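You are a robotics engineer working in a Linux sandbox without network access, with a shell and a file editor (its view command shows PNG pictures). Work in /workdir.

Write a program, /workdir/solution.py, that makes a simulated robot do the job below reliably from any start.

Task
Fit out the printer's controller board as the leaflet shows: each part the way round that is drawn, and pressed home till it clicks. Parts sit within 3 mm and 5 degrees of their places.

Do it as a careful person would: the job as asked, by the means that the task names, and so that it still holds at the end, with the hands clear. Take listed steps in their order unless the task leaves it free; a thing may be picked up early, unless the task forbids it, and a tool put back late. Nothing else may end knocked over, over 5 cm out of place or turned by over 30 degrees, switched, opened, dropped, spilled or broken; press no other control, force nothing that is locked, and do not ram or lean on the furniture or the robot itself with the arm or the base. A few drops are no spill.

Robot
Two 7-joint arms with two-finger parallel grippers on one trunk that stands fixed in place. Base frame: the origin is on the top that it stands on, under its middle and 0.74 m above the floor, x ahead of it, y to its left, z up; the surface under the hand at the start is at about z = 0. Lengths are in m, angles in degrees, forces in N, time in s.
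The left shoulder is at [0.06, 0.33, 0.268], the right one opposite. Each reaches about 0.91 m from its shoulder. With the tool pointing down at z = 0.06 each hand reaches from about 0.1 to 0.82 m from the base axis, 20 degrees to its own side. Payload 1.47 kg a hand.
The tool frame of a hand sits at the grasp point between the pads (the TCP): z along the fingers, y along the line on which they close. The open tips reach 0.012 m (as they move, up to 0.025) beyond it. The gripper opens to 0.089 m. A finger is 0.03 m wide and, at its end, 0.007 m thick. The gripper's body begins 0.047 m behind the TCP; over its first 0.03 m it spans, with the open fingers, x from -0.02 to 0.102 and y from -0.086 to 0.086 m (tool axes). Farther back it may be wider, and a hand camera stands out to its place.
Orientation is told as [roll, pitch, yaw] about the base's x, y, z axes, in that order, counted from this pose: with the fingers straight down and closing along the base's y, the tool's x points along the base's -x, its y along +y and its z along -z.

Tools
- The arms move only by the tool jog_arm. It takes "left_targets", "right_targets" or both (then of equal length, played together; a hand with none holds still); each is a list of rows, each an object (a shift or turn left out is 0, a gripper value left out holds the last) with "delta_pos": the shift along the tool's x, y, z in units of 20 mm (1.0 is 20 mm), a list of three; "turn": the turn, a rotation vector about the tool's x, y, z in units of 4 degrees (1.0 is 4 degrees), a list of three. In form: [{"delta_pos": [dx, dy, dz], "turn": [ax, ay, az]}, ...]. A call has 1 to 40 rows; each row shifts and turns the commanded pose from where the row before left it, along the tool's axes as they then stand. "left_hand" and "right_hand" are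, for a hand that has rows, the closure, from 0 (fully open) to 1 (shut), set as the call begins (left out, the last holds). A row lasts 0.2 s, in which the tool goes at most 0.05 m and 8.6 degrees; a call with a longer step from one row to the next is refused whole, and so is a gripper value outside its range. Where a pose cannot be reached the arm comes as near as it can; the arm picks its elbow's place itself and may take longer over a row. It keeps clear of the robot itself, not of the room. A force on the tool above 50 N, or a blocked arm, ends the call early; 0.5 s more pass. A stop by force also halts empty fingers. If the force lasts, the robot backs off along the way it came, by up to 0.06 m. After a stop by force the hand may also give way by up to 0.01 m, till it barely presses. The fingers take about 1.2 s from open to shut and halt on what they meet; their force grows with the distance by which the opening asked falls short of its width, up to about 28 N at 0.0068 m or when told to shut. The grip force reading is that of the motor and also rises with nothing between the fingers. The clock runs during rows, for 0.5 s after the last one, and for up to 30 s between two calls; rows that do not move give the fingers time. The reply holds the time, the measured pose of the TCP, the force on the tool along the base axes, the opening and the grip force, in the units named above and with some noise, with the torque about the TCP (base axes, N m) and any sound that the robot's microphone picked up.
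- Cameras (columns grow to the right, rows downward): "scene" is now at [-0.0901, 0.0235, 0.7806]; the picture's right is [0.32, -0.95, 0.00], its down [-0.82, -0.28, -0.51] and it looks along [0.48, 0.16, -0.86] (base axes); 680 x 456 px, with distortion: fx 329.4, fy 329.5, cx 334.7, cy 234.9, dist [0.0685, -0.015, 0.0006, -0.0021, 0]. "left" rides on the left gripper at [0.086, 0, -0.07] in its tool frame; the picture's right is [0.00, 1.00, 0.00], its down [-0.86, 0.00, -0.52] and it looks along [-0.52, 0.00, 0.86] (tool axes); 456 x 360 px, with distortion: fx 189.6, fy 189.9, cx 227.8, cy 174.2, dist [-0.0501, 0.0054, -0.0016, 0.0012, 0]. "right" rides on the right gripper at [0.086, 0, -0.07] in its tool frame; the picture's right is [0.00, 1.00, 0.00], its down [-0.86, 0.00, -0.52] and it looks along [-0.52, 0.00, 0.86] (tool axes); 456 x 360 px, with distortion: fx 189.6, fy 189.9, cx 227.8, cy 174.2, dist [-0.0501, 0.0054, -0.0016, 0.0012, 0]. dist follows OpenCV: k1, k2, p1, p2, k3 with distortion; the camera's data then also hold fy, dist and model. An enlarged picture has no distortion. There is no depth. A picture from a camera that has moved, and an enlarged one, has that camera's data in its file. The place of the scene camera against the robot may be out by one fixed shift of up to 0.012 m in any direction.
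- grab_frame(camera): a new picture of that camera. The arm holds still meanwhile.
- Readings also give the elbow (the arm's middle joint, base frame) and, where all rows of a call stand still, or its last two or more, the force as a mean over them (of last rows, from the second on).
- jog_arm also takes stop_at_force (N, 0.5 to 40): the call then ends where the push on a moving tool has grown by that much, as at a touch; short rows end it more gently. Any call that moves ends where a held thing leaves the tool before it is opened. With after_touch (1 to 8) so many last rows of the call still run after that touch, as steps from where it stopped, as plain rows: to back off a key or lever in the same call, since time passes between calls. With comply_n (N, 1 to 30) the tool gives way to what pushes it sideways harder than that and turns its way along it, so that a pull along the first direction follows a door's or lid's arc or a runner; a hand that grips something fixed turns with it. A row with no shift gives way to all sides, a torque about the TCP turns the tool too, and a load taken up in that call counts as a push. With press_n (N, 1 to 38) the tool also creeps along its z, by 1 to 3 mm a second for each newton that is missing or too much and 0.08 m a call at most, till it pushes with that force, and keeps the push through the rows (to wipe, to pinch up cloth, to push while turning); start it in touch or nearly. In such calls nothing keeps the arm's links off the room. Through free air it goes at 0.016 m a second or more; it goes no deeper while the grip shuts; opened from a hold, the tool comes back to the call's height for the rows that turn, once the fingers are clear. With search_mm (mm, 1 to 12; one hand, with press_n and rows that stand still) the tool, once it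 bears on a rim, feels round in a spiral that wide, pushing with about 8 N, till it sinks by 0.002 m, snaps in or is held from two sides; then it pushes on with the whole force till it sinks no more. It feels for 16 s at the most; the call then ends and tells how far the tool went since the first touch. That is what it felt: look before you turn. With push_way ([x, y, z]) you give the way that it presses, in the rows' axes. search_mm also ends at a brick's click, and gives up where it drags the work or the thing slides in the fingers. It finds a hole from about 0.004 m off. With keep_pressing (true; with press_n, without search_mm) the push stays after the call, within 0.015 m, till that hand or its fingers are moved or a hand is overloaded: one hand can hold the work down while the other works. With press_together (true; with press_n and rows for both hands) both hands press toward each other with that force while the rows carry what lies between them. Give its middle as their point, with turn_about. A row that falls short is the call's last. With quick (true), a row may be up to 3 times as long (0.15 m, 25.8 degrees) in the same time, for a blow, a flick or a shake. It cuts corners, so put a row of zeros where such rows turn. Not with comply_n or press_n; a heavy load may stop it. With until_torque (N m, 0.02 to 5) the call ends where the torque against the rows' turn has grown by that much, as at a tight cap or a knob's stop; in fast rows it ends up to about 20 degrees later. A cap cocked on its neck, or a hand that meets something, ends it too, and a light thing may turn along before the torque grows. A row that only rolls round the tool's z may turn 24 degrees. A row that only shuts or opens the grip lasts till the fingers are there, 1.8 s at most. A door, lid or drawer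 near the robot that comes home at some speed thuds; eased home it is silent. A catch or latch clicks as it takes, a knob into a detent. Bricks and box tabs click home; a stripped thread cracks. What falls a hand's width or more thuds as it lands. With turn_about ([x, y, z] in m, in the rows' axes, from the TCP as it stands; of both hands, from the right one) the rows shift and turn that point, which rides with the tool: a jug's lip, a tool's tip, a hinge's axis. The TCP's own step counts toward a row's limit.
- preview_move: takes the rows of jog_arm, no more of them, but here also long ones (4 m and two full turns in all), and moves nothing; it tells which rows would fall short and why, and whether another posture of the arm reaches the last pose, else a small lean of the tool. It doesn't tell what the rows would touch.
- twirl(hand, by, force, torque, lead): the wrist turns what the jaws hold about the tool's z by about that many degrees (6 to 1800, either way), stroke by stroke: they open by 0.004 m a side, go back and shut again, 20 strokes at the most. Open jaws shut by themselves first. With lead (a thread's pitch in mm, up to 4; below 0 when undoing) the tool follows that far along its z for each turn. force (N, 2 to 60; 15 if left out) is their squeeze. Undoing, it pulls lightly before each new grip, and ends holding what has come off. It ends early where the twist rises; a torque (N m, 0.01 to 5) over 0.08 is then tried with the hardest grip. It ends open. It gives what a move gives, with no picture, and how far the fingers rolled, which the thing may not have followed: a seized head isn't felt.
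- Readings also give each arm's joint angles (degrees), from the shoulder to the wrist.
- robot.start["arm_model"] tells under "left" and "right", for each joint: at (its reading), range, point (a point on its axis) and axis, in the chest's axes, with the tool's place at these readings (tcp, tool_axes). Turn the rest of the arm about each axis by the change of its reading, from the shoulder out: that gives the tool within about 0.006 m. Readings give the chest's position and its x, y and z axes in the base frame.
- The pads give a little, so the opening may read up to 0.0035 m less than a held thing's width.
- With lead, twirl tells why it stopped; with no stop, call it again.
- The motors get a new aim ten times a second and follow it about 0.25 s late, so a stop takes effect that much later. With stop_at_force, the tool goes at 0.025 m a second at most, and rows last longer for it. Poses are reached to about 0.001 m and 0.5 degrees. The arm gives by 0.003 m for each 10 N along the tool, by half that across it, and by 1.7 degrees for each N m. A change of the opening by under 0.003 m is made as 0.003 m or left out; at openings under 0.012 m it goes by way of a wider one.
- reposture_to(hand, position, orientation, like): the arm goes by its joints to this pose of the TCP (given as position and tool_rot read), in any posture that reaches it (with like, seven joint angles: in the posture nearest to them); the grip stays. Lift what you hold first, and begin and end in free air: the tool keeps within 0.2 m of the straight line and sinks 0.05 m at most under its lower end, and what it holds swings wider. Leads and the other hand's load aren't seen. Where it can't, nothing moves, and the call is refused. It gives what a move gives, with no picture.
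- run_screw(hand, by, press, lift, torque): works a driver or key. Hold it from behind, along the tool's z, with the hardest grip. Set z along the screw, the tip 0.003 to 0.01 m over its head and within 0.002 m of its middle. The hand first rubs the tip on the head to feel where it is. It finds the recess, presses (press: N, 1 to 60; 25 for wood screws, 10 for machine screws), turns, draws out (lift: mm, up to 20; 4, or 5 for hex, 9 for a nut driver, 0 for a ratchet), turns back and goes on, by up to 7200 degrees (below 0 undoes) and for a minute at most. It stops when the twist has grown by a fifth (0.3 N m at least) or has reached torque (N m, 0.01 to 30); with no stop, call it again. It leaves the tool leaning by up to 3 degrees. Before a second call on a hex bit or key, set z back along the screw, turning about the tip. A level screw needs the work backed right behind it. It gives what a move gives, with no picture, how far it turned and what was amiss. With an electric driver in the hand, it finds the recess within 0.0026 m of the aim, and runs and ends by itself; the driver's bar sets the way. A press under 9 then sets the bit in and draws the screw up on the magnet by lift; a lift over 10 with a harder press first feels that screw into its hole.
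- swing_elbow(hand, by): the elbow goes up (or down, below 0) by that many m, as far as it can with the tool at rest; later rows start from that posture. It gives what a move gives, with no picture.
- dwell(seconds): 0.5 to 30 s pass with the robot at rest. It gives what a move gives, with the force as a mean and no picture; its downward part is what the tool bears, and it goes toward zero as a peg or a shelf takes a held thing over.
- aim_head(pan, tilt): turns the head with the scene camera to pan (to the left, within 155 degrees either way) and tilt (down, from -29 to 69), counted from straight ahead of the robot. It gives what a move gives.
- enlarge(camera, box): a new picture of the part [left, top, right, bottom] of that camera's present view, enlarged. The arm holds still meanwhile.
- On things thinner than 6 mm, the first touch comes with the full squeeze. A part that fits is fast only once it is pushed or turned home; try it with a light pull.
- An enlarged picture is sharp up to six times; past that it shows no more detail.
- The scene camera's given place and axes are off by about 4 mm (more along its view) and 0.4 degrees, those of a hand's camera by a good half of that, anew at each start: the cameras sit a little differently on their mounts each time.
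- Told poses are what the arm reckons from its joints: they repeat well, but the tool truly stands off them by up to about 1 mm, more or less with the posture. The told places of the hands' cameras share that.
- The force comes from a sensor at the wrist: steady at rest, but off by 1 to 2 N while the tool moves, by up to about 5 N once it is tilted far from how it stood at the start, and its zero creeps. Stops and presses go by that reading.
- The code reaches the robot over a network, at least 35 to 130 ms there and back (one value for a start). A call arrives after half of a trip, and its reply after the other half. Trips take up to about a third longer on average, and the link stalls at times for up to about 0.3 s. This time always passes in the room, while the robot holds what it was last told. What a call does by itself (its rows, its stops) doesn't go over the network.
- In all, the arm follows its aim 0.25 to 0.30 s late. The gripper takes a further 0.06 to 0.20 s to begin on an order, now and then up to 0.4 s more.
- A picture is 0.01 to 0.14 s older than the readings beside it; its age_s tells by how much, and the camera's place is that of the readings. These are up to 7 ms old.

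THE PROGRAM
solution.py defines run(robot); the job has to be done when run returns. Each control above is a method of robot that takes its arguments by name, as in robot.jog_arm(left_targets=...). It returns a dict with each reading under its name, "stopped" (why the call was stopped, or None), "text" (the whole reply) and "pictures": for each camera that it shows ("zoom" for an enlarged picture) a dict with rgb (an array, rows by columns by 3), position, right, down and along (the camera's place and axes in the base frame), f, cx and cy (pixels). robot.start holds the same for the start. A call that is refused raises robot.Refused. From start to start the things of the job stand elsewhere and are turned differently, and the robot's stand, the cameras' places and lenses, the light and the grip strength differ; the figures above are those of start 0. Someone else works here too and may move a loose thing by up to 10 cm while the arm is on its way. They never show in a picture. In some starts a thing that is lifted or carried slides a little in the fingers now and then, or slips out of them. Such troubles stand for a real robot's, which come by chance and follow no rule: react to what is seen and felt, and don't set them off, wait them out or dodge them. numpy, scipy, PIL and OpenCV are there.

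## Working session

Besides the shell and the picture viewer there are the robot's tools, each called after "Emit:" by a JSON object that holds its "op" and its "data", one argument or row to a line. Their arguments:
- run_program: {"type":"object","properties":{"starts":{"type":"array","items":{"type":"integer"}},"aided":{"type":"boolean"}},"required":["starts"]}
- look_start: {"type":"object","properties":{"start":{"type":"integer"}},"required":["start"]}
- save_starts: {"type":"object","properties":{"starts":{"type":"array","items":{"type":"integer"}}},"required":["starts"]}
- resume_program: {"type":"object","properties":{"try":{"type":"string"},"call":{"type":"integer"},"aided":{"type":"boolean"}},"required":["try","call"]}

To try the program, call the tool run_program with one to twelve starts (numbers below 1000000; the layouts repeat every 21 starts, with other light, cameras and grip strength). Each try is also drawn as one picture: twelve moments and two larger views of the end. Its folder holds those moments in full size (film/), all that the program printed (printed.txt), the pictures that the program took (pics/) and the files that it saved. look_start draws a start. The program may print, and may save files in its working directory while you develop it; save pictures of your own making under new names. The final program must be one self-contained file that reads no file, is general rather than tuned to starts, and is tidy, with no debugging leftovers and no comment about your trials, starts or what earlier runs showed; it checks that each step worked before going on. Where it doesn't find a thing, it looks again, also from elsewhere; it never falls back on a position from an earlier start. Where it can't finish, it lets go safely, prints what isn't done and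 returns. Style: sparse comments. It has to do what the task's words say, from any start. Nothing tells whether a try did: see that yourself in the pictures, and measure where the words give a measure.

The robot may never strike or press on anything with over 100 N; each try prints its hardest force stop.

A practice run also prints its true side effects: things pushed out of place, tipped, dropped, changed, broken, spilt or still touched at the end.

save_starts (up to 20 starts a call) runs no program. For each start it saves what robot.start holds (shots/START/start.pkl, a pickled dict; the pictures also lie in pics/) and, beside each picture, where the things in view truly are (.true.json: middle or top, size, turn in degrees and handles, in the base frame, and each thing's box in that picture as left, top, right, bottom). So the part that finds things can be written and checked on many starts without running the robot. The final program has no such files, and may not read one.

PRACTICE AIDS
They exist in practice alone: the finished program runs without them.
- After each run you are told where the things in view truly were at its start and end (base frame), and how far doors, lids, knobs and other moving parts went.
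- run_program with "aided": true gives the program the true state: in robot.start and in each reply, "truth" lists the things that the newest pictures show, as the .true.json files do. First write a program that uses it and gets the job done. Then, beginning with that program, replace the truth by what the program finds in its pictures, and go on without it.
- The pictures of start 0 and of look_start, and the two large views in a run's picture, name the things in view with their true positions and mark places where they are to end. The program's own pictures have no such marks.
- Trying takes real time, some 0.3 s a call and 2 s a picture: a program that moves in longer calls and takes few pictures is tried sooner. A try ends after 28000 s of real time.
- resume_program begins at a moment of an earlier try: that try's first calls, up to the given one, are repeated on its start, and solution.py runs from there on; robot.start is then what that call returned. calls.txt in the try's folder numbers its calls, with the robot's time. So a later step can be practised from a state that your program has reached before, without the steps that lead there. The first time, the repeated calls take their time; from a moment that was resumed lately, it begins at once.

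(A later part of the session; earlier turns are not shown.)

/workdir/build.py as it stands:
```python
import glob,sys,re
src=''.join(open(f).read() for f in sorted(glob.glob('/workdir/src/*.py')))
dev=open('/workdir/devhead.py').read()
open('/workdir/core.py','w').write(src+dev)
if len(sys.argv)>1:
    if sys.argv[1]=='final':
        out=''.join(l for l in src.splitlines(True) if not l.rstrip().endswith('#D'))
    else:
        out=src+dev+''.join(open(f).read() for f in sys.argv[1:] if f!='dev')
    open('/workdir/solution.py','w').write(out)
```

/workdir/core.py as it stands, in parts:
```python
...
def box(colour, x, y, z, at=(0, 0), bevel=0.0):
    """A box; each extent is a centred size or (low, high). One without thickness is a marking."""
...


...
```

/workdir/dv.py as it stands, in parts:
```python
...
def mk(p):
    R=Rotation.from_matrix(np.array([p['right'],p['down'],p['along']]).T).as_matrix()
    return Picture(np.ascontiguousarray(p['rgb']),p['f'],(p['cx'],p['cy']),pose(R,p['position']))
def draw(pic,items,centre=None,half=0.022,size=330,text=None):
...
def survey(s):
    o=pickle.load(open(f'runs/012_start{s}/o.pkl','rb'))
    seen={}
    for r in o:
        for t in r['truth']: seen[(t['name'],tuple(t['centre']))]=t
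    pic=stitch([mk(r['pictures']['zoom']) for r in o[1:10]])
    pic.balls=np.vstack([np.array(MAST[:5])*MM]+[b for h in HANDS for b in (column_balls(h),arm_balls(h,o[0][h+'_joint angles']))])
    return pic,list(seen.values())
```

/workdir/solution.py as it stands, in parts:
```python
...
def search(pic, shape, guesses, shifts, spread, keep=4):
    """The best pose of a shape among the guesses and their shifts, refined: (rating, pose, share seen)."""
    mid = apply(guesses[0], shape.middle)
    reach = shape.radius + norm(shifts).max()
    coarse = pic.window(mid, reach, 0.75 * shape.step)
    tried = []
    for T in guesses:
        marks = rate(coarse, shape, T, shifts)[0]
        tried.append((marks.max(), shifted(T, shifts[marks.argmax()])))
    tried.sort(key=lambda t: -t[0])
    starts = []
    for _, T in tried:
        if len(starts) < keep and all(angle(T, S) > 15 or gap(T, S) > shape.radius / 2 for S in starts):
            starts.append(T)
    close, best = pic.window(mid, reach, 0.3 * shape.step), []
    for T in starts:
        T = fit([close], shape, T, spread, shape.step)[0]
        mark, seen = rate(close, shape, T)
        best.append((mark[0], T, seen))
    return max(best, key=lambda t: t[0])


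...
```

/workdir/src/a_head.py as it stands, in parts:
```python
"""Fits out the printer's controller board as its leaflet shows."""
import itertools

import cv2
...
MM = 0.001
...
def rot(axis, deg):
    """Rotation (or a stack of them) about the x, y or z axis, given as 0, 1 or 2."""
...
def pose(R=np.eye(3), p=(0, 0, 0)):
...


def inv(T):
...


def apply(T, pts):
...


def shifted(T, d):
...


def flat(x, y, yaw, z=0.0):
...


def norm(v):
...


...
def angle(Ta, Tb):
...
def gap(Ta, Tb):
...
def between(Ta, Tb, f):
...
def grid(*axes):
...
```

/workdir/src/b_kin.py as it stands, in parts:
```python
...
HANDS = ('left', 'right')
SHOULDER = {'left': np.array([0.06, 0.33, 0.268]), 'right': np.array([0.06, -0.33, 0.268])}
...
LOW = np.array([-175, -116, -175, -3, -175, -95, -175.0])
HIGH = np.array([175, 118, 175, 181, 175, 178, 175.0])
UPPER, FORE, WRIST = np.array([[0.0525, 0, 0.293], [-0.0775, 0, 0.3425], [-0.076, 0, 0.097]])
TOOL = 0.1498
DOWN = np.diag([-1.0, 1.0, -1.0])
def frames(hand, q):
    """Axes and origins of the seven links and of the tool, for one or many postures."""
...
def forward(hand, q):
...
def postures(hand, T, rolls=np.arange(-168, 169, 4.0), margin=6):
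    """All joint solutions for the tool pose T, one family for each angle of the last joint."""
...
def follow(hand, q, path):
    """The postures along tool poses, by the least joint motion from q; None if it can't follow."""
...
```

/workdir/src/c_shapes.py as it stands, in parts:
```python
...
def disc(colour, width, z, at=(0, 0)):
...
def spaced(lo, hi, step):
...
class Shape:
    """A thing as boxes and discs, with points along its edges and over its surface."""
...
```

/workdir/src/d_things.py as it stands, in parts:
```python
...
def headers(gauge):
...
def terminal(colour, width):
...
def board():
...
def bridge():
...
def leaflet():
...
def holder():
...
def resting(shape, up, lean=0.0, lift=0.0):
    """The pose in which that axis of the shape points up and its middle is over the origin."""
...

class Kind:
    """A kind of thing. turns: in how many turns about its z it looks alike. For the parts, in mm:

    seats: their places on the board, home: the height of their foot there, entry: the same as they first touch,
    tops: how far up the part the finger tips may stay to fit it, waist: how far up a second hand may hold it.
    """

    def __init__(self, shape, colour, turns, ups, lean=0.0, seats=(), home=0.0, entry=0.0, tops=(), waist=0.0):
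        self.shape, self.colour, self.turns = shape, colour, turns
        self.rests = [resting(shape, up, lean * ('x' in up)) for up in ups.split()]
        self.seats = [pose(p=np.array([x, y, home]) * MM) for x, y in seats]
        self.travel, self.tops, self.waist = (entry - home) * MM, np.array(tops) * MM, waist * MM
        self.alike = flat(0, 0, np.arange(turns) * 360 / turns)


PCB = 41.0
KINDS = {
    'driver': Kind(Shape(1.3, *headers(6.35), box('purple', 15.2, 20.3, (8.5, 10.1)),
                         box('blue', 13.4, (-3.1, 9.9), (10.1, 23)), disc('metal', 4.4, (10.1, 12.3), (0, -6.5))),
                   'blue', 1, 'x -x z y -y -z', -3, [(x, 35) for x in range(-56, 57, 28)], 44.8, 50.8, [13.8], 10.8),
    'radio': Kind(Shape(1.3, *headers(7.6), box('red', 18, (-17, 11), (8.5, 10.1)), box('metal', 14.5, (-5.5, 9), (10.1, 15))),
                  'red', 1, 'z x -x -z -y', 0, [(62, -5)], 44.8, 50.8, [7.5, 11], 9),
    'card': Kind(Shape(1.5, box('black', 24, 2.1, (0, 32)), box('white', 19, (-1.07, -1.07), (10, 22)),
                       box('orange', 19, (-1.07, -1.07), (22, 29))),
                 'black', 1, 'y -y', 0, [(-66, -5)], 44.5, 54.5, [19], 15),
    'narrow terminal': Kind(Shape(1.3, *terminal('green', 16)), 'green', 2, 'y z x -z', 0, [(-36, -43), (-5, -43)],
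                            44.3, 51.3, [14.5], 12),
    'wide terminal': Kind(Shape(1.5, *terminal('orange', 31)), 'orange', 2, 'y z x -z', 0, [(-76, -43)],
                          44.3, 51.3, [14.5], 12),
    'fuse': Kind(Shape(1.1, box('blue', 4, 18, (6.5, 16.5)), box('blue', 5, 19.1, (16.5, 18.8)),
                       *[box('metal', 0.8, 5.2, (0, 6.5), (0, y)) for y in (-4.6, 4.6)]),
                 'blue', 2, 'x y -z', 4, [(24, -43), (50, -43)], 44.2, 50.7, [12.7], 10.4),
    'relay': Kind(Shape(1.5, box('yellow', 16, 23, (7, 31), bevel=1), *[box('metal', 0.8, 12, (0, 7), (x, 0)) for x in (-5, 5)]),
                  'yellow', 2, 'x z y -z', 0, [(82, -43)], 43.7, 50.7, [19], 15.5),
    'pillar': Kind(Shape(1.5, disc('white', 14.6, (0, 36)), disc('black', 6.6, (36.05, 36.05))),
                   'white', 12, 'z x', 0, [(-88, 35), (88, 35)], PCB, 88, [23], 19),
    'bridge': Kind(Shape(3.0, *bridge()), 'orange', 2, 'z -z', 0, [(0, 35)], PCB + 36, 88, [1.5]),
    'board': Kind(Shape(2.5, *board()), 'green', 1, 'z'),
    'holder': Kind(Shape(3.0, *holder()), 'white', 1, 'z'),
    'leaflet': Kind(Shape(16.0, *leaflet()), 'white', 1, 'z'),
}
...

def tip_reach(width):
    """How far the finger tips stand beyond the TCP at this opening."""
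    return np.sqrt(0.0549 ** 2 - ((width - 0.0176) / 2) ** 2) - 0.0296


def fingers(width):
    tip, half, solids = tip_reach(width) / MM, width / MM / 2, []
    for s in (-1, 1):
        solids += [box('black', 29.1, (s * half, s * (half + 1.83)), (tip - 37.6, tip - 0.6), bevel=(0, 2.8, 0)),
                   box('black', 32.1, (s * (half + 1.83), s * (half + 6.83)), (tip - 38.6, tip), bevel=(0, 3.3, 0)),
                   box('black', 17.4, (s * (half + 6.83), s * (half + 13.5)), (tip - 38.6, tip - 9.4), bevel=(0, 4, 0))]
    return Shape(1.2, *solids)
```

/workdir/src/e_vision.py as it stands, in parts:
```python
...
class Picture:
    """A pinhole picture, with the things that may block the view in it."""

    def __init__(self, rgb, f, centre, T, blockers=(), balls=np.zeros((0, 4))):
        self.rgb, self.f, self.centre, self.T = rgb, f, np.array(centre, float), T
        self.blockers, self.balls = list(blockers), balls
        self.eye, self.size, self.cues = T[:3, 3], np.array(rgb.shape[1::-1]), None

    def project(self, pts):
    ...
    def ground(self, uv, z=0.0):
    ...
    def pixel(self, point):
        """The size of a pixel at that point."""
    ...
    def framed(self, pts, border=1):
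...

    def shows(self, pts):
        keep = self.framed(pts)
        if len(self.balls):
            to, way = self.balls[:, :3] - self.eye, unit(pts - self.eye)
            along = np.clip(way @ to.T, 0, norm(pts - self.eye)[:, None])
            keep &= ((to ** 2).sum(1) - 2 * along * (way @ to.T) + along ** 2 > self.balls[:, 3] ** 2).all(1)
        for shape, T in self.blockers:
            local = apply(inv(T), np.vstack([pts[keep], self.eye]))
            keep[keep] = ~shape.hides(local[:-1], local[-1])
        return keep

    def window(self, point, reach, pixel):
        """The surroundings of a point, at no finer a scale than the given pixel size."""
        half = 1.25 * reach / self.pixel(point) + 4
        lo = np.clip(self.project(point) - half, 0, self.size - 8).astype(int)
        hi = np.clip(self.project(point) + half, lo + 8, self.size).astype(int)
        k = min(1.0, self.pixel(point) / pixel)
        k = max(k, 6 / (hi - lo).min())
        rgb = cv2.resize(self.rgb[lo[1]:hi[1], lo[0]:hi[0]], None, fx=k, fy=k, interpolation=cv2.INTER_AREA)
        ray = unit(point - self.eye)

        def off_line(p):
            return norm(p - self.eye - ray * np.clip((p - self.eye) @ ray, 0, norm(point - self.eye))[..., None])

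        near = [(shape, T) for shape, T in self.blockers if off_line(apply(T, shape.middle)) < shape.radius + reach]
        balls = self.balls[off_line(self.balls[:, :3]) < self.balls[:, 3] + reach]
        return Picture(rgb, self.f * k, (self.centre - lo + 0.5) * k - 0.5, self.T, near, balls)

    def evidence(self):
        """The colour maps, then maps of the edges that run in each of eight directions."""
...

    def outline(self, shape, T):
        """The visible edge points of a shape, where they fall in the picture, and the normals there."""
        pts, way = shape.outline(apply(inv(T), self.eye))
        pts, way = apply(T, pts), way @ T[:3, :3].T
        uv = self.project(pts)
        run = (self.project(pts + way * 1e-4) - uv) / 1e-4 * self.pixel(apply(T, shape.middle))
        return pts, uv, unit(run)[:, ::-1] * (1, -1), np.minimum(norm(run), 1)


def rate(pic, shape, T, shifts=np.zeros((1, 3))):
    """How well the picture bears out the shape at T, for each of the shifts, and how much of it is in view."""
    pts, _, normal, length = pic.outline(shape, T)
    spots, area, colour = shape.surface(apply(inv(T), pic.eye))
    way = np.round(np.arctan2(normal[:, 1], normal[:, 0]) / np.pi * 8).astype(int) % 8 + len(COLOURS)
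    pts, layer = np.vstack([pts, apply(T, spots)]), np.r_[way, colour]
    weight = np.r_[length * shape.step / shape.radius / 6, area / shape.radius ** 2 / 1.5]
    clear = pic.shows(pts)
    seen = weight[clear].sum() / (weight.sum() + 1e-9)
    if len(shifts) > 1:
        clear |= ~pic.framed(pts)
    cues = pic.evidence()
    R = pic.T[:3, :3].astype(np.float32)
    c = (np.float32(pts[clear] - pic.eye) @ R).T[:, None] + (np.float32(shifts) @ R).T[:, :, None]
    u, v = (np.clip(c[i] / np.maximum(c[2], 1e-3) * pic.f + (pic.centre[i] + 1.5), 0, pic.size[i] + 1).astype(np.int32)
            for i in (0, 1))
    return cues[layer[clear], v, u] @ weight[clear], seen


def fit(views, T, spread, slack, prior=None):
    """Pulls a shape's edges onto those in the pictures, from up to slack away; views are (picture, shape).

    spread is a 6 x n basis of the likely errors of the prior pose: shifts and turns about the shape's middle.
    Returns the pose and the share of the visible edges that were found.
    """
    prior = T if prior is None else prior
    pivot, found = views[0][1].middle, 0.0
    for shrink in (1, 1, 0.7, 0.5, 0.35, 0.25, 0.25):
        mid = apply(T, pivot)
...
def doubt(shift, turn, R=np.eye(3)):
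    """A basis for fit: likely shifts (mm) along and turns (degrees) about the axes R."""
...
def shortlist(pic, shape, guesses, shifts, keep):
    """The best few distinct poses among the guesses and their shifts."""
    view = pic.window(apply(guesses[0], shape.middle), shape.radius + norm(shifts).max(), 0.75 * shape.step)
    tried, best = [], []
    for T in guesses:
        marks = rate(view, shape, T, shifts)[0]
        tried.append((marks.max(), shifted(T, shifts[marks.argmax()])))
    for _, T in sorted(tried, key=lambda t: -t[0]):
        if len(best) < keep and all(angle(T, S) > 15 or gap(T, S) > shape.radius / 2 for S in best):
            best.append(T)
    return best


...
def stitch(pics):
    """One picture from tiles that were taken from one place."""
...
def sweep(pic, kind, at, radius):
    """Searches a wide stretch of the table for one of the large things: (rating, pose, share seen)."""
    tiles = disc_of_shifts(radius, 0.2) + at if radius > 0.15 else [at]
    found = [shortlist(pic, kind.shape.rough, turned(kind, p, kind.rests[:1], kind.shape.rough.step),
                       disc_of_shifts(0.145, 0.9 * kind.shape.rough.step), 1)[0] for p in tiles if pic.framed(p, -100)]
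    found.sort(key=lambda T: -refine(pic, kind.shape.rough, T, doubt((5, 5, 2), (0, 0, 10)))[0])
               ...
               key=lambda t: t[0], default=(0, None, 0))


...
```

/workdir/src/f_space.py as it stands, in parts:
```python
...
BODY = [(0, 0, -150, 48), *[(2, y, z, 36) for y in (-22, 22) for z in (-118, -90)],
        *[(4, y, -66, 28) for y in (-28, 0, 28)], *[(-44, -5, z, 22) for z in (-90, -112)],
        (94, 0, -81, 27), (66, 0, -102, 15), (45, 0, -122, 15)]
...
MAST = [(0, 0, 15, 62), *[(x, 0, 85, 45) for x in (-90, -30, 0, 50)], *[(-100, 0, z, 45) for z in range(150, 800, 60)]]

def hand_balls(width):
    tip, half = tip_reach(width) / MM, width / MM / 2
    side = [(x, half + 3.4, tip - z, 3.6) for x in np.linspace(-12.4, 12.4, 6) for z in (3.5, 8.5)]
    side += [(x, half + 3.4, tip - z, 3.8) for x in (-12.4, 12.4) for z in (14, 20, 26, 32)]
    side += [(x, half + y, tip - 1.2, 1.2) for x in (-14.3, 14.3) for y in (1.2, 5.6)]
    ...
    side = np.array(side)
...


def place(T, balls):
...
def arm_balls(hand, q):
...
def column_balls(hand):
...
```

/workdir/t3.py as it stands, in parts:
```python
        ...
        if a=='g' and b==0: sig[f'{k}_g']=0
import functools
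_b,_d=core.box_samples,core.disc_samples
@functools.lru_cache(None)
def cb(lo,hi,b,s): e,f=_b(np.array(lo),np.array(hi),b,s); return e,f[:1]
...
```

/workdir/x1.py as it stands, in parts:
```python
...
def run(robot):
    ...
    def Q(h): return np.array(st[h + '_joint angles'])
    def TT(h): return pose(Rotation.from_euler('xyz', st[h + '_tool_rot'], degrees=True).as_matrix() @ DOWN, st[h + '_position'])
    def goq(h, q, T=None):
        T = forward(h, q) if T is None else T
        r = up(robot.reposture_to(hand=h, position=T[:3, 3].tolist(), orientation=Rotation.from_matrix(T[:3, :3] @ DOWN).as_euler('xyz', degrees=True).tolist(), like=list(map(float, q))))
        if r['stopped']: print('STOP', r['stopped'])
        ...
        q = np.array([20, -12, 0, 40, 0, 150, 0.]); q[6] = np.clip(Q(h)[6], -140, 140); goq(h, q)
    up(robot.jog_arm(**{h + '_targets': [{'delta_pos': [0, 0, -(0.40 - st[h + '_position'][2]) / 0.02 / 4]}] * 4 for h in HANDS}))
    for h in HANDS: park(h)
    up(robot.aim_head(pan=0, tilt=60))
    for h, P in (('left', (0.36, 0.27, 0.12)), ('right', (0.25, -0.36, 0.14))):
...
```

```bash
cd /workdir && python - <<'E'
s=open('src/a_head.py').read()
s=s.replace("import itertools\n","import functools\nimport itertools\n")
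open('src/a_head.py','w').write(s)

s=open('src/d_things.py').read()
a=s.index('class Kind:'); b=s.index('def tip_reach')
s=s[:a]+'''class Kind:
    """A kind of thing. turns: in how many turns about its z it looks alike; ups: the axes that may point up as it lies,
    with a semicolon before the unusual ones. For the parts, in mm: seats: their places on the board, home: the height
    of their foot there, entry: the same as they first touch, tops: how far up the part the finger tips may stay to fit
    it, waist: how far up a second hand may hold it.
    """

    def __init__(self, name, shape, colour, turns, ups, lean=0.0, seats=(), home=0.0, entry=0.0, tops=(), waist=0.0):
        self.name, self.shape, self.colour, self.turns = name, shape, colour, turns
        self.usual, self.rests = ([resting(shape, up, lean * ('x' in up)) for up in some.split()]
                                  for some in (ups.split(';')[0], ups.replace(';', '')))
        self.seats = [pose(p=np.array([x, y, home]) * MM) for x, y in seats]
        self.count, self.large = max(1, len(seats)), shape.radius > 0.05
        self.travel, self.tops, self.waist = (entry - home) * MM, np.array(tops) * MM, waist * MM
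        self.alike = flat(0, 0, np.arange(turns) * 360 / turns)


PCB = 41.0
DRIVER = Kind('driver', Shape(1.3, *headers(6.35), box('purple', 15.2, 20.3, (8.5, 10.1)),
                              box('blue', 13.4, (-3.1, 9.9), (10.1, 23)), disc('metal', 4.4, (10.1, 12.3), (0, -6.5))),
              'blue', 1, 'x -x; z y -y -z', -3, [(x, 35) for x in range(-56, 57, 28)], 44.8, 50.8, [13.8], 10.8)
RADIO = Kind('radio', Shape(1.3, *headers(7.6), box('red', 18, (-17, 11), (8.5, 10.1)), box('metal', 14.5, (-5.5, 9), (10.1, 15))),
             'red', 1, 'z; x -x -z -y', 0, [(62, -5)], 44.8, 50.8, [7.5, 11], 9)
CARD = Kind('card', Shape(1.5, box('black', 24, 2.1, (0, 32)), box('white', 19, (-1.07, -1.07), (10, 22)),
                          box('orange', 19, (-1.07, -1.07), (22, 29))),
            'black', 1, 'y -y', 0, [(-66, -5)], 44.5, 54.5, [19], 15)
NARROW = Kind('narrow terminal', Shape(1.3, *terminal('green', 16)), 'green', 2, 'y; z x -z', 0, [(-36, -43), (-5, -43)],
              44.3, 51.3, [14.5], 12)
WIDE = Kind('wide terminal', Shape(1.5, *terminal('orange', 31)), 'orange', 2, 'y; z x -z', 0, [(-76, -43)],
            44.3, 51.3, [14.5], 12)
FUSE = Kind('fuse', Shape(1.1, box('blue', 4, 18, (6.5, 16.5)), box('blue', 5, 19.1, (16.5, 18.8)),
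                          *[box('metal', 0.8, 5.2, (0, 6.5), (0, y)) for y in (-4.6, 4.6)]),
            'blue', 2, 'x; y -z', 4, [(24, -43), (50, -43)], 44.2, 50.7, [12.7], 10.4)
RELAY = Kind('relay', Shape(1.5, box('yellow', 16, 23, (7, 31), bevel=1), *[box('metal', 0.8, 12, (0, 7), (x, 0)) for x in (-5, 5)]),
             'yellow', 2, 'x; z y -z', 0, [(82, -43)], 43.7, 50.7, [19], 15.5)
PILLAR = Kind('pillar', Shape(1.5, disc('white', 14.6, (0, 36)), disc('black', 6.6, (36.05, 36.05))),
              'white', 12, 'z; x', 0, [(-88, 35), (88, 35)], PCB, 88, [23], 19)
BRIDGE = Kind('fan bridge', Shape(3.0, *bridge()), 'orange', 2, 'z', 0, [(0, 35)], PCB + 36, 88, [1.5])
BOARD = Kind('board', Shape(2.5, *board()), 'green', 1, 'z')
HOLDER = Kind('holder', Shape(3.0, *holder()), 'white', 1, 'z')
LEAFLET = Kind('leaflet', Shape(16.0, *leaflet()), 'white', 1, 'z')
LEAFLET.usual = LEAFLET.rests = [pose(rot(0, 60), (0, -0.075, 0.002))]
STEPS = [DRIVER, RADIO, CARD, NARROW, WIDE, RELAY, FUSE, PILLAR, BRIDGE]
CARD_SLOT = pose(p=(0.0465, 0, 0.004))


class Thing:
    """One thing at the pose T; seat is its place on the board once it is fitted."""

    def __init__(self, kind, T):
        self.kind, self.shape, self.T, self.seat = kind, kind.shape, T, None

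    @property
    def middle(self):
        return apply(self.T, self.shape.middle)


'''+s[b:]
s=s.replace("def fingers(width):\n","@functools.lru_cache(64)\ndef fingers(width):\n")
open('src/d_things.py','w').write(s)

s=open('src/e_vision.py').read()
s=s.replace("""T, blockers=(), balls=np.zeros((0, 4))):
        self.rgb, self.f, self.centre, self.T = rgb, f, np.array(centre, float), T
        self.blockers, self.balls = list(blockers), balls
        self.eye, self.size, self.cues = T[:3, 3], np.array(rgb.shape[1::-1]), None
""","""T, blockers, balls):
        self.rgb, self.f, self.centre, self.T = rgb, f, np.array(centre, float), T
        self.blockers, self.balls = blockers, balls
        self.eye, self.size, self.cues = T[:3, 3], np.array(rgb.shape[1::-1]), None

    def of(self, *things):
        \"\"\"The picture as a view of these things, which then do not count as blocking it.\"\"\"
        others = {key: blocker for key, blocker in self.blockers.items() if key not in things}
        return Picture(self.rgb, self.f, self.centre, self.T, others, self.balls)
""")
s=s.replace("for shape, T in self.blockers:\n","for shape, T in self.blockers.values():\n")
s=s.replace("near = [(shape, T) for shape, T in self.blockers if off_line(apply(T, shape.middle)) < shape.radius + reach]",
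"near = {key: (shape, T) for key, (shape, T) in self.blockers.items()\n                if off_line(apply(T, shape.middle)) < shape.radius + reach}")
s=s.replace('''    def outline(self, shape, T):
        """The visible edge''','''    def blank(self, level):
        """Wipes the evidence wherever the view of the plane at that height is blocked."""
        cells = np.maximum(self.size // 3, 1)
        uv = (grid(np.arange(cells[1]), np.arange(cells[0]))[:, ::-1] + 0.5) * self.size / cells - 0.5
        clear = np.float32(self.shows(self.ground(uv, level), -1)).reshape(cells[::-1])
        self.evidence()[:, 1:-1, 1:-1] *= cv2.resize(clear, self.rgb.shape[1::-1])

    def outline(self, shape, T):
        """The visible edge''')
s=s.replace("""    def shows(self, pts):
        keep = self.framed(pts)""","""    def shows(self, pts, border=1):
        keep = self.framed(pts, border)""")
s=s.replace("""    clear = pic.shows(pts)
    seen = weight[clear].sum() / (weight.sum() + 1e-9)
    if len(shifts) > 1:
        clear |= ~pic.framed(pts)
""","""    clear = pic.shows(pts) if len(shifts) == 1 else weight > 0
    seen = weight[clear].sum() / (weight.sum() + 1e-9)
""")
s=s.replace("""    view = pic.window(apply(guesses[0], shape.middle), shape.radius + norm(shifts).max(), 0.75 * shape.step)
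""","""    mid = apply(guesses[0], shape.middle)
    view = pic.window(mid, shape.radius + norm(shifts).max(), 0.75 * shape.step)
    view.blank(mid[2])
""")
s=s.replace("kind.rests[:1]","kind.usual")
open('src/e_vision.py','w').write(s)

s=open('src/f_space.py').read()
s=s.replace("def hand_balls(width):\n","def hand_balls(width):\n    \"\"\"Balls that cover the hand: the small ones are its fingers.\"\"\"\n")
s+='''

def load_balls(shape):
    half = (shape.hi - shape.lo) / 2
    if shape.radius < 0.05:
        return np.array([[*shape.middle, shape.radius]])
    spots = grid(spaced(-half[0], half[0], 0.02), spaced(-half[1], half[1], 0.02), [0]) + shape.middle
    return np.c_[spots, np.full(len(spots), 0.016)]


def boxes_of(thing):
    """The boxes (pose, low corner, high corner) that an arm must stay out of."""
    shape, T = thing.shape, thing.T
    if thing.kind is LEAFLET:
        return [(T, (-0.22, 0, -0.3), (0.22, 0.305, 0.006)), (T @ inv(LEAFLET.usual[0]), (-0.26, 0.16, 0), (0.26, 0.6, 0.32))]
    if thing.kind.large:
        return [(T, lo, hi) for lo, hi in shape.bounds if (hi - lo).min() > MM]
    return [(T, shape.lo, shape.hi)]


def apart(a, b):
    """The least gap between two sets of balls."""
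    d = norm(a[..., :, None, :3] - b[..., None, :, :3]) - a[..., :, None, 3] - b[..., None, :, 3]
    return d.min((-1, -2))


class Space:
    """What one arm has to keep clear of: the table, the things, the robot, and all beyond the known work area."""

    def __init__(self, hand, things, balls, area):
        self.hand, self.column = hand, column_balls(hand)
        self.balls = np.vstack([np.array(MAST) * MM, balls])
        boxes = [b for thing in things for b in boxes_of(thing)] or [(np.eye(4), -Z, -Z)]
        self.boxes = inv(np.array([T @ pose(p=np.add(lo, hi) / 2) for T, lo, hi in boxes]))
        self.half = np.array([np.subtract(hi, lo) / 2 for _, lo, hi in boxes])
        self.sides = rot(2, np.arange(0, 360, 15.0))[:, :, 0]
        self.fence = (np.array(area) @ self.sides.T).max(0) + 0.24

    def room(self, balls, table=True):
        """How much room the balls have, up to about 0.1 m."""
        p, r = balls[..., :3], balls[..., 3]
        spots = p.reshape(-1, 3)
        mid, reach = (spots.min(0) + spots.max(0)) / 2, norm(np.ptp(spots, axis=0)) / 2 + r.max() + 0.1
        d = np.minimum((self.fence - p @ self.sides.T).min(-1), p[..., 2] if table else 1.0)
        near = norm(np.maximum(np.abs(self.boxes[:, :3, :3] @ mid + self.boxes[:, :3, 3]) - self.half, 0)) < reach
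        if near.any():
            local = (p @ self.boxes[near, :3, :3].reshape(-1, 3).T).reshape(*r.shape, -1, 3) + self.boxes[near, :3, 3]
            d = np.minimum(d, norm(np.maximum(np.abs(local) - self.half[near], 0)).min(-1))
        near = self.balls[norm(self.balls[:, :3] - mid) - self.balls[:, 3] < reach]
        return np.minimum((d - r).min(-1), apart(balls, near) if len(near) else 1.0)

    def hand_room(self, T, width, table=True):
        balls = hand_balls(width)
        balls[:, 3] += np.where(balls[:, 3] > 0.01, 4 * MM, 0)
        balls = place(T, balls)
        return np.minimum(self.room(balls, table), apart(balls, self.column) - 5 * MM)

    def arm_room(self, q, extra):
        """The room of the links, and of the hand (extra: its balls) against its own arm."""
        links, hand = arm_balls(self.hand, q), place(forward(self.hand, q), extra)
        own = np.minimum(apart(links[..., 12:, :], self.column), apart(links[..., 14:, :], links[..., :4, :]))
        return np.min([self.room(links) - 0.015, own - 0.01, apart(hand, links[..., :13, :]) - 0.01], 0)

    def stance(self, path, near, width):
        """The easiest clear postures along tool poses, leaning to those near a given one; None if there are none."""
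        qs = postures(self.hand, path[0], margin=9)
        if not len(qs):
            return None
        qs = qs[np.argsort(strain(self.hand, qs) + norm(qs - near) / 250)]
        body = hand_balls(width)[:len(BODY)]
        for some in np.array_split(qs, len(qs) // 24 + 1):
            for q in some[self.arm_room(some, body) > 0.004][::4]:
                along = follow(self.hand, q, path)
                if along is not None and self.arm_room(along, body).min() > 0:
                    return along
        return None

    def route(self, start, goal, balls, rng):
        """Postures to pass, in straight joint moves, on a clear way from one to the other; None if none is found."""
        def room(q):
            hand = place(forward(self.hand, q), balls)
            high = (hand[..., 2] - hand[..., 3]).min(-1) - 0.05
            return np.min([self.arm_room(q, balls) + 0.02, self.room(hand), apart(hand, self.column), high], 0)

        def free(a, b):
            f = np.linspace(0, 1, int(np.abs(b - a).max() / 3) + 2)[:, None]
            qs = a + f * (b - a)
            need = np.minimum(0.03, np.min([ends[i] + np.abs(qs - q).max(1) / 3000 for i, q in enumerate((start, goal))], 0))
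            return all((room(qs[i::4]) > need[i::4]).all() for i in range(min(4, len(qs))))

        ends = np.minimum(room(np.array([start, goal])), 0.03) - 0.004
        if free(start, goal):
            return [goal]
        mix = rng.random((300, 2)) ** (1, 1.5)
        vias = start + mix[:, :1] * (goal - start)
        vias[:, [1, 3, 5]] += mix[:, 1:] * (PARK - vias)[:, [1, 3, 5]]
        vias = np.clip(vias + rng.normal(0, 40, vias.shape) * rng.random((len(vias), 1)), LOW + 12, HIGH - 12)
        vias = vias[np.argsort(norm(vias - start) + norm(vias - goal))]
        outward, inward = [], []
        for via in vias[room(vias) > 0.04][:80]:
            away, back = free(start, via), free(via, goal)
            if away and back:
                return [via, goal]
            outward += [via] * away
            inward += [via] * back
        return next(([a, b, goal] for a in outward[:10] for b in inward[:10] if free(a, b)), None)


def strain(hand, q):
    """How awkward postures are: near the joints' stops, with a low or swung elbow, or close to a singular one."""
    F = np.array(frames(hand, q))
    axes = np.array([F[i, :, :3, 1 if i % 2 else 2] for i in range(7)])
    J = np.concatenate([np.cross(axes, F[7, :, :3, 3] - F[:7, :, :3, 3]) / 0.3, axes], -1).transpose(1, 2, 0)
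    ease = np.linalg.svd(J, compute_uv=False)[:, -1]
    stops = (((2 * q - LOW - HIGH) / (HIGH - LOW)) ** 8).sum(1)
    return 2 * stops + 0.15 / (ease + 0.02) + 6 * (0.57 - F[3, :, 2, 3]) + (q[:, 2] / 100) ** 2
'''
s=s.replace("\n\n\ndef hand_balls","\nPARK = np.array([20, -12, 0, 40, 0, 150, 0.0])\n\n\ndef hand_balls")
open('src/f_space.py','w').write(s)
E
cat > src/g_rig.py <<'E'


# ---------------------------------------------------------------- the robot

class Trouble(Exception):
    """A step did not go as planned."""


def camera_pose(data):
    return pose(Rotation.from_matrix(np.transpose([data['right'], data['down'], data['along']])).as_matrix(), data['position'])


class Arm:
    """One arm with its hand and camera; load is the thing that it holds, at the pose held in the tool's frame."""

    def __init__(self, rig, hand):
        self.rig, self.hand, self.load, self.held = rig, hand, None, None
        self.mount = inv(self.tool) @ camera_pose(rig.read['pictures'][hand])

    def reading(self, name):
        return np.array(self.rig.read[f'{self.hand}_{name}'], float)

    @property
    def tool(self):
        return pose(Rotation.from_euler('xyz', self.reading('tool_rot'), degrees=True).as_matrix() @ DOWN, self.reading('position'))

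    @property
    def q(self):
        return self.reading('joint angles')

    @property
    def width(self):
        return float(self.reading('width'))

    @property
    def other(self):
        return next(arm for arm in self.rig.arms if arm is not self)

    def balls(self):
        """Balls that cover the hand and its load, in the tool's frame."""
        load = [place(self.held, load_balls(self.load.shape))] if self.load else []
        return np.vstack([hand_balls(self.width), *load])

    def space(self, *ignored, other=None):
        """The room of this arm, without the given things, and with the other arm in the given posture or else parked."""
        mate = self.other.hand
        q = PARK if other is None else other
        balls = np.vstack([column_balls(mate), arm_balls(mate, q), place(forward(mate, q), hand_balls(self.other.width)[::2])])
        things = [t for t in self.rig.things if t not in (*ignored, self.load, self.other.load)]
        return Space(self.hand, things, balls, self.rig.area())

    def call(self, tool, **args):
        reply = self.rig.call(tool, **args)
        if self.load:
            self.load.T = self.tool @ self.held
        return reply

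    def jog(self, path=(), still=2, width=None, **options):
        """Runs the tool through the poses; returns why it stopped early, if it did."""
        steps = [inv(a) @ b for a, b in zip([self.tool, *path], path)]
        rows = [{'delta_pos': (T[:3, 3] / 0.02).tolist(),
                 'turn': (Rotation.from_matrix(T[:3, :3]).as_rotvec(degrees=True) / 4).tolist()} for T in steps]
        if width is not None:
            options[f'{self.hand}_hand'] = float(np.clip(1 - width / OPEN, 0, 1))
        return self.call('jog_arm', **{f'{self.hand}_targets': rows + [{}] * still}, **options)['stopped']

    def move(self, T, step=0.02, **options):
        n = int(np.clip(np.ceil(max(gap(self.tool, T) / step, angle(self.tool, T) / 6)), 1, 37))
        return self.jog(between(self.tool, T, np.arange(1, n + 1) / n), **options)

    def go(self, T, tolerance=1.0, **options):
        """A straight move through free air, corrected till the tool is within tolerance (mm) of the pose."""
        for _ in range(4):
            stopped = self.move(T, **options)
            if stopped:
                raise Trouble(stopped)
            if gap(self.tool, T) < tolerance * MM and angle(self.tool, T) < 0.3 + 0.5 * tolerance:
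                return
        if gap(self.tool, T) > 3 * MM:
            raise Trouble('a pose is out of reach')

    def grip(self, width):
        self.jog(still=3 + int(abs(width - self.width) / 0.014), width=width)

    def reposture(self, q):
        """A straight move of the joints, in legs over which the tool stays near a straight line."""
        start = self.q
        for legs in range(1, 9):
            stops = np.linspace(start, q, legs + 1)
            paths = forward(self.hand, np.linspace(stops[:-1], stops[1:], 9))[..., :3, 3]
            if norm(paths - np.linspace(paths[0], paths[-1], 9)).max() < 0.12 and \
                    (np.minimum(paths[0], paths[-1]) - paths)[..., 2].max() < 0.03:
                break
        for stop in stops[1:]:
            T = forward(self.hand, stop)
            turn = Rotation.from_matrix(T[:3, :3] @ DOWN).as_euler('xyz', degrees=True)
            reply = self.call('reposture_to', hand=self.hand, position=T[:3, 3].tolist(), orientation=turn.tolist(),
                              like=stop.tolist())
            note('rep', self.hand[0], stop, 'off', np.abs(self.q - stop).max(), v=2)  #D
            if reply['stopped']:
                raise Trouble(reply['stopped'])
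            if np.abs(self.q - stop).max() > 25:
                raise Trouble('the arm took another posture')

    def travel(self, q):
        """Goes to a posture by a clear way; the other arm parks first if it is empty and near."""
        mate = self.other
        if not mate.load and not mate.parked():
            there = np.vstack([arm_balls(self.hand, q), place(forward(self.hand, q), self.balls())])
            near = apart(there, np.vstack([arm_balls(mate.hand, mate.q), place(mate.tool, mate.balls())])) < 0.13
            if near or not self.route(q):
                mate.park()
        way = self.route(q)
        if not way:
            raise Trouble('no clear way')
        for via in way:
            self.reposture(via)

    def route(self, q):
        balls = self.balls()
        tips = [[x, 0, 0.012, self.width / 2 + 0.016] for x in (-0.006, 0.006)]
        return self.space(other=self.other.q).route(self.q, q, np.vstack([balls[balls[:, 3] > 0.01], tips]), self.rig.rng)

    def parked(self):
        return np.abs(self.q - PARK)[:6].max() < 15

    def park(self):
        if not self.parked():
            way = self.route(np.r_[PARK[:6], np.clip(self.q[6], -120, 120)])
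            if not way:
                raise Trouble('no clear way to park')
            for via in way:
                self.reposture(via)

    def look(self, point, reach):
        return self.rig.look(self.hand, self.tool @ self.mount, point, reach)

    def calibrate(self):
        """Finds where the camera sits on the hand, from the edges of the fingers."""
        views = []
        for width in (0.06, 0.02):
            self.grip(width)
            pic = self.look(apply(self.tool, 0.01 * Z), width / 2 + 0.024).of(self)
            views.append((pic, fingers(round(self.width, 4))))
        pic, shape = views[1]
        shifts = grid(*[np.arange(-4, 4.1, 0.8) * MM] * 2, [0]) @ pic.T[:3, :3].T
        T = shifted(self.tool, shifts[rate(pic.window(apply(self.tool, shape.middle), 0.05, 0.5 * MM), shape, self.tool, shifts)[0].argmax()])
        for slack in (2.0, 0.8):
            T, found = fit(views, T, doubt((3, 3, 3), (0.25, 0.25, 0.25)), slack * MM, self.tool)
        self.mount = inv(T) @ self.tool @ self.mount
        note('mount', self.hand, diff(self.tool, T), found)  #D
        show('mount', [(p, s, T) for p, s in views])  #D


class Rig:
    """The robot, and what is known of the things around it."""

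    def __init__(self, robot):
        self.robot, self.read, self.things = robot, dict(robot.start), []
        self.lenses, self.rng = dict(robot.start['pictures']), np.random.default_rng(0)
        self.arms = [Arm(self, hand) for hand in HANDS]
        self.seen = [*SHOULDER.values(), *(arm.tool[:3, 3] for arm in self.arms)]

    def call(self, tool, **args):
        try:
            reply = getattr(self.robot, tool)(**args)
        except self.robot.Refused as refusal:
            raise Trouble(f'{tool} was refused: {refusal}')
        self.read.update(reply)
        trace(self, tool, args, reply)  #D
        return reply

    def all(self, kind):
        return [thing for thing in self.things if thing.kind is kind]

    def area(self):
        return self.seen + [thing.middle for thing in self.things if thing.kind is not LEAFLET]

    def zoom(self, camera, box, T=None):
        data = self.call('enlarge', camera=camera, box=[int(v) for v in box])['pictures']['zoom']
        blockers = {thing: (thing.shape, thing.T) for thing in self.things}
        balls = [np.array(MAST[:5]) * MM]
        for arm in self.arms:
            blockers[arm] = fingers(round(arm.width, 4)), arm.tool
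            hand = hand_balls(arm.width)[len(BODY) if arm.hand == camera else 0:]
            balls += [column_balls(arm.hand), place(arm.tool, hand[hand[:, 3] > 0.01])]
            balls += [arm_balls(arm.hand, arm.q)[:12 if arm.hand == camera else None]]
        return Picture(np.ascontiguousarray(data['rgb']), data['f'], (data['cx'], data['cy']),
                       camera_pose(data) if T is None else T, blockers, np.vstack(balls))

    def look(self, camera, T, point, reach):
        """An enlarged picture of all within reach of a point, from the camera at T."""
        lens = self.lenses[camera]
        size = np.array(lens['rgb'].shape[1::-1])
        c = apply(inv(T), point)
        uv = c[:2] / max(c[2], 0.02)
        half = size * np.clip(reach / max(c[2], 0.02) * lens['f'] / size[1], 1 / 12, 0.49)
        centre = np.clip(uv * (1 + lens['dist'][0] * min(uv @ uv, 2)) * lens['f'] + (lens['cx'], lens['cy']), half, size - half)
        return self.zoom(camera, np.r_[centre - half, centre + half], T)

    def overview(self, pan, tilt):
        """The whole view of the head's camera, enlarged three times."""
        self.call('aim_head', pan=pan, tilt=tilt)
        size = np.array(self.lenses['scene']['rgb'].shape[1::-1])
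        tiles = grid(range(3), range(3)) * size * 0.325
        return stitch([self.zoom('scene', np.r_[corner, corner + size * 0.35]) for corner in tiles])
E
sed -i 's/^TOOL = 0.1498/TOOL, OPEN = 0.1498, 0.0887/' src/b_kin.py
cat > devhead.py <<'E'


# ---- dev only
import pickle, time, os
_D = dict(t=0, n=0, calls=0, t0=time.time(), truth=[], k=0, v=1)
def _f(a):
    if isinstance(a, (float, np.floating)): return f'{a:.2f}'
    if isinstance(a, np.ndarray) and a.dtype.kind == 'f': return '[' + ' '.join(f'{x:.1f}' for x in a.ravel()) + ']'
    return str(a)
def note(*a, v=1):
    print(('' if v == 1 else '    . ') + f"{_D['t']:.0f}s c{_D['calls']}", *map(_f, a), flush=True)
def diff(A, B):
    E = inv(A) @ B
    return np.r_[E[:3, 3] * 1000, Rotation.from_matrix(E[:3, :3]).as_rotvec(degrees=True)]
def trace(rig, tool, args, reply):
    _D['calls'] += 1; _D['t'] = reply.get('t', _D['t']); _D['rig'] = rig
    if 'truth' in reply and reply.get('pictures'): _D['truth'] = reply['truth']
    odd = [k for k in reply if k not in _D.setdefault('keys', set(rig.robot.start) | {'stopped', 'text', 'left_mean force', 'right_mean force'}) and 'allow' not in k]
    if reply.get('stopped') or odd: note('!', tool, str(reply.get('stopped'))[:150], {k: reply[k] for k in odd}, v=2)
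def sketch(pic, items, centre=None, half=None, size=330, text=None):
    if centre is None: centre = apply(items[0][1], items[0][0].middle)
    if half is None: half = items[0][0].radius * 1.25
    c = pic.project(centre); k = size / (2 * half / pic.pixel(centre))
    M = np.array([[k, 0, size / 2 - k * c[0]], [0, k, size / 2 - k * c[1]]])
    im = cv2.warpAffine(np.ascontiguousarray(pic.rgb[..., ::-1]), M, (size, size), flags=cv2.INTER_CUBIC)
    for sh, T in items:
        pts, uv, n, l = pic.outline(sh, T); ok = pic.shows(pts)
        for p in uv[ok] * k + M[:, 2]: cv2.circle(im, tuple(np.round(p * 16).astype(int)), 9, (255, 0, 255), -1, cv2.LINE_AA, 4)
    if text: cv2.putText(im, text, (3, 14), 0, 0.45, (0, 255, 255), 1, cv2.LINE_AA)
    return im
def show(tag, views, centre=None, half=None):
    for pic, shape, T in views:
        _D['n'] += 1
        cv2.imwrite(f"v{_D['n']:03d}_{tag.replace(' ', '_')}.jpg", sketch(pic, [(shape, T)], centre, half, text=f"{_D['n']} c{_D['calls']} {tag}"), [1, 88])
def bare(pic):
    names = {id(v.shape): k for k, v in globals().items() if isinstance(v, Kind)}
    return dict(rgb=cv2.imencode('.png', pic.rgb)[1], f=pic.f, centre=pic.centre, T=pic.T, balls=pic.balls,
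                blockers=[(names.get(id(s)) or round(float(s.bounds[3, 0, 1] - 0.00084 * 0) * 2, 4), T) for s, T in pic.blockers.values()])
def keep(tag, pic, **more):
    pickle.dump(dict(bare(pic), **more), open(f"k{_D['calls']:04d}_{tag.replace(' ', '_')}.pkl", 'wb'))
E
cat > x2.py <<'E'

def run(robot):
    rig = Rig(robot)
    rig.call('jog_arm', **{a.hand + '_targets': [{'delta_pos': [0, 0, -(0.40 - a.tool[2, 3]) / 0.02 / 4]}] * 4 for a in rig.arms})
    for a in rig.arms: a.calibrate()
    for a in rig.arms: a.park()
    pic = rig.overview(10, 56)
    keep('overview', pic, truth=robot.start['truth'] + _D['truth'])
    note('done', time.time() - _D['t0'])
E
python build.py x2.py && python -c "import core"
```

```text
(no output)
```

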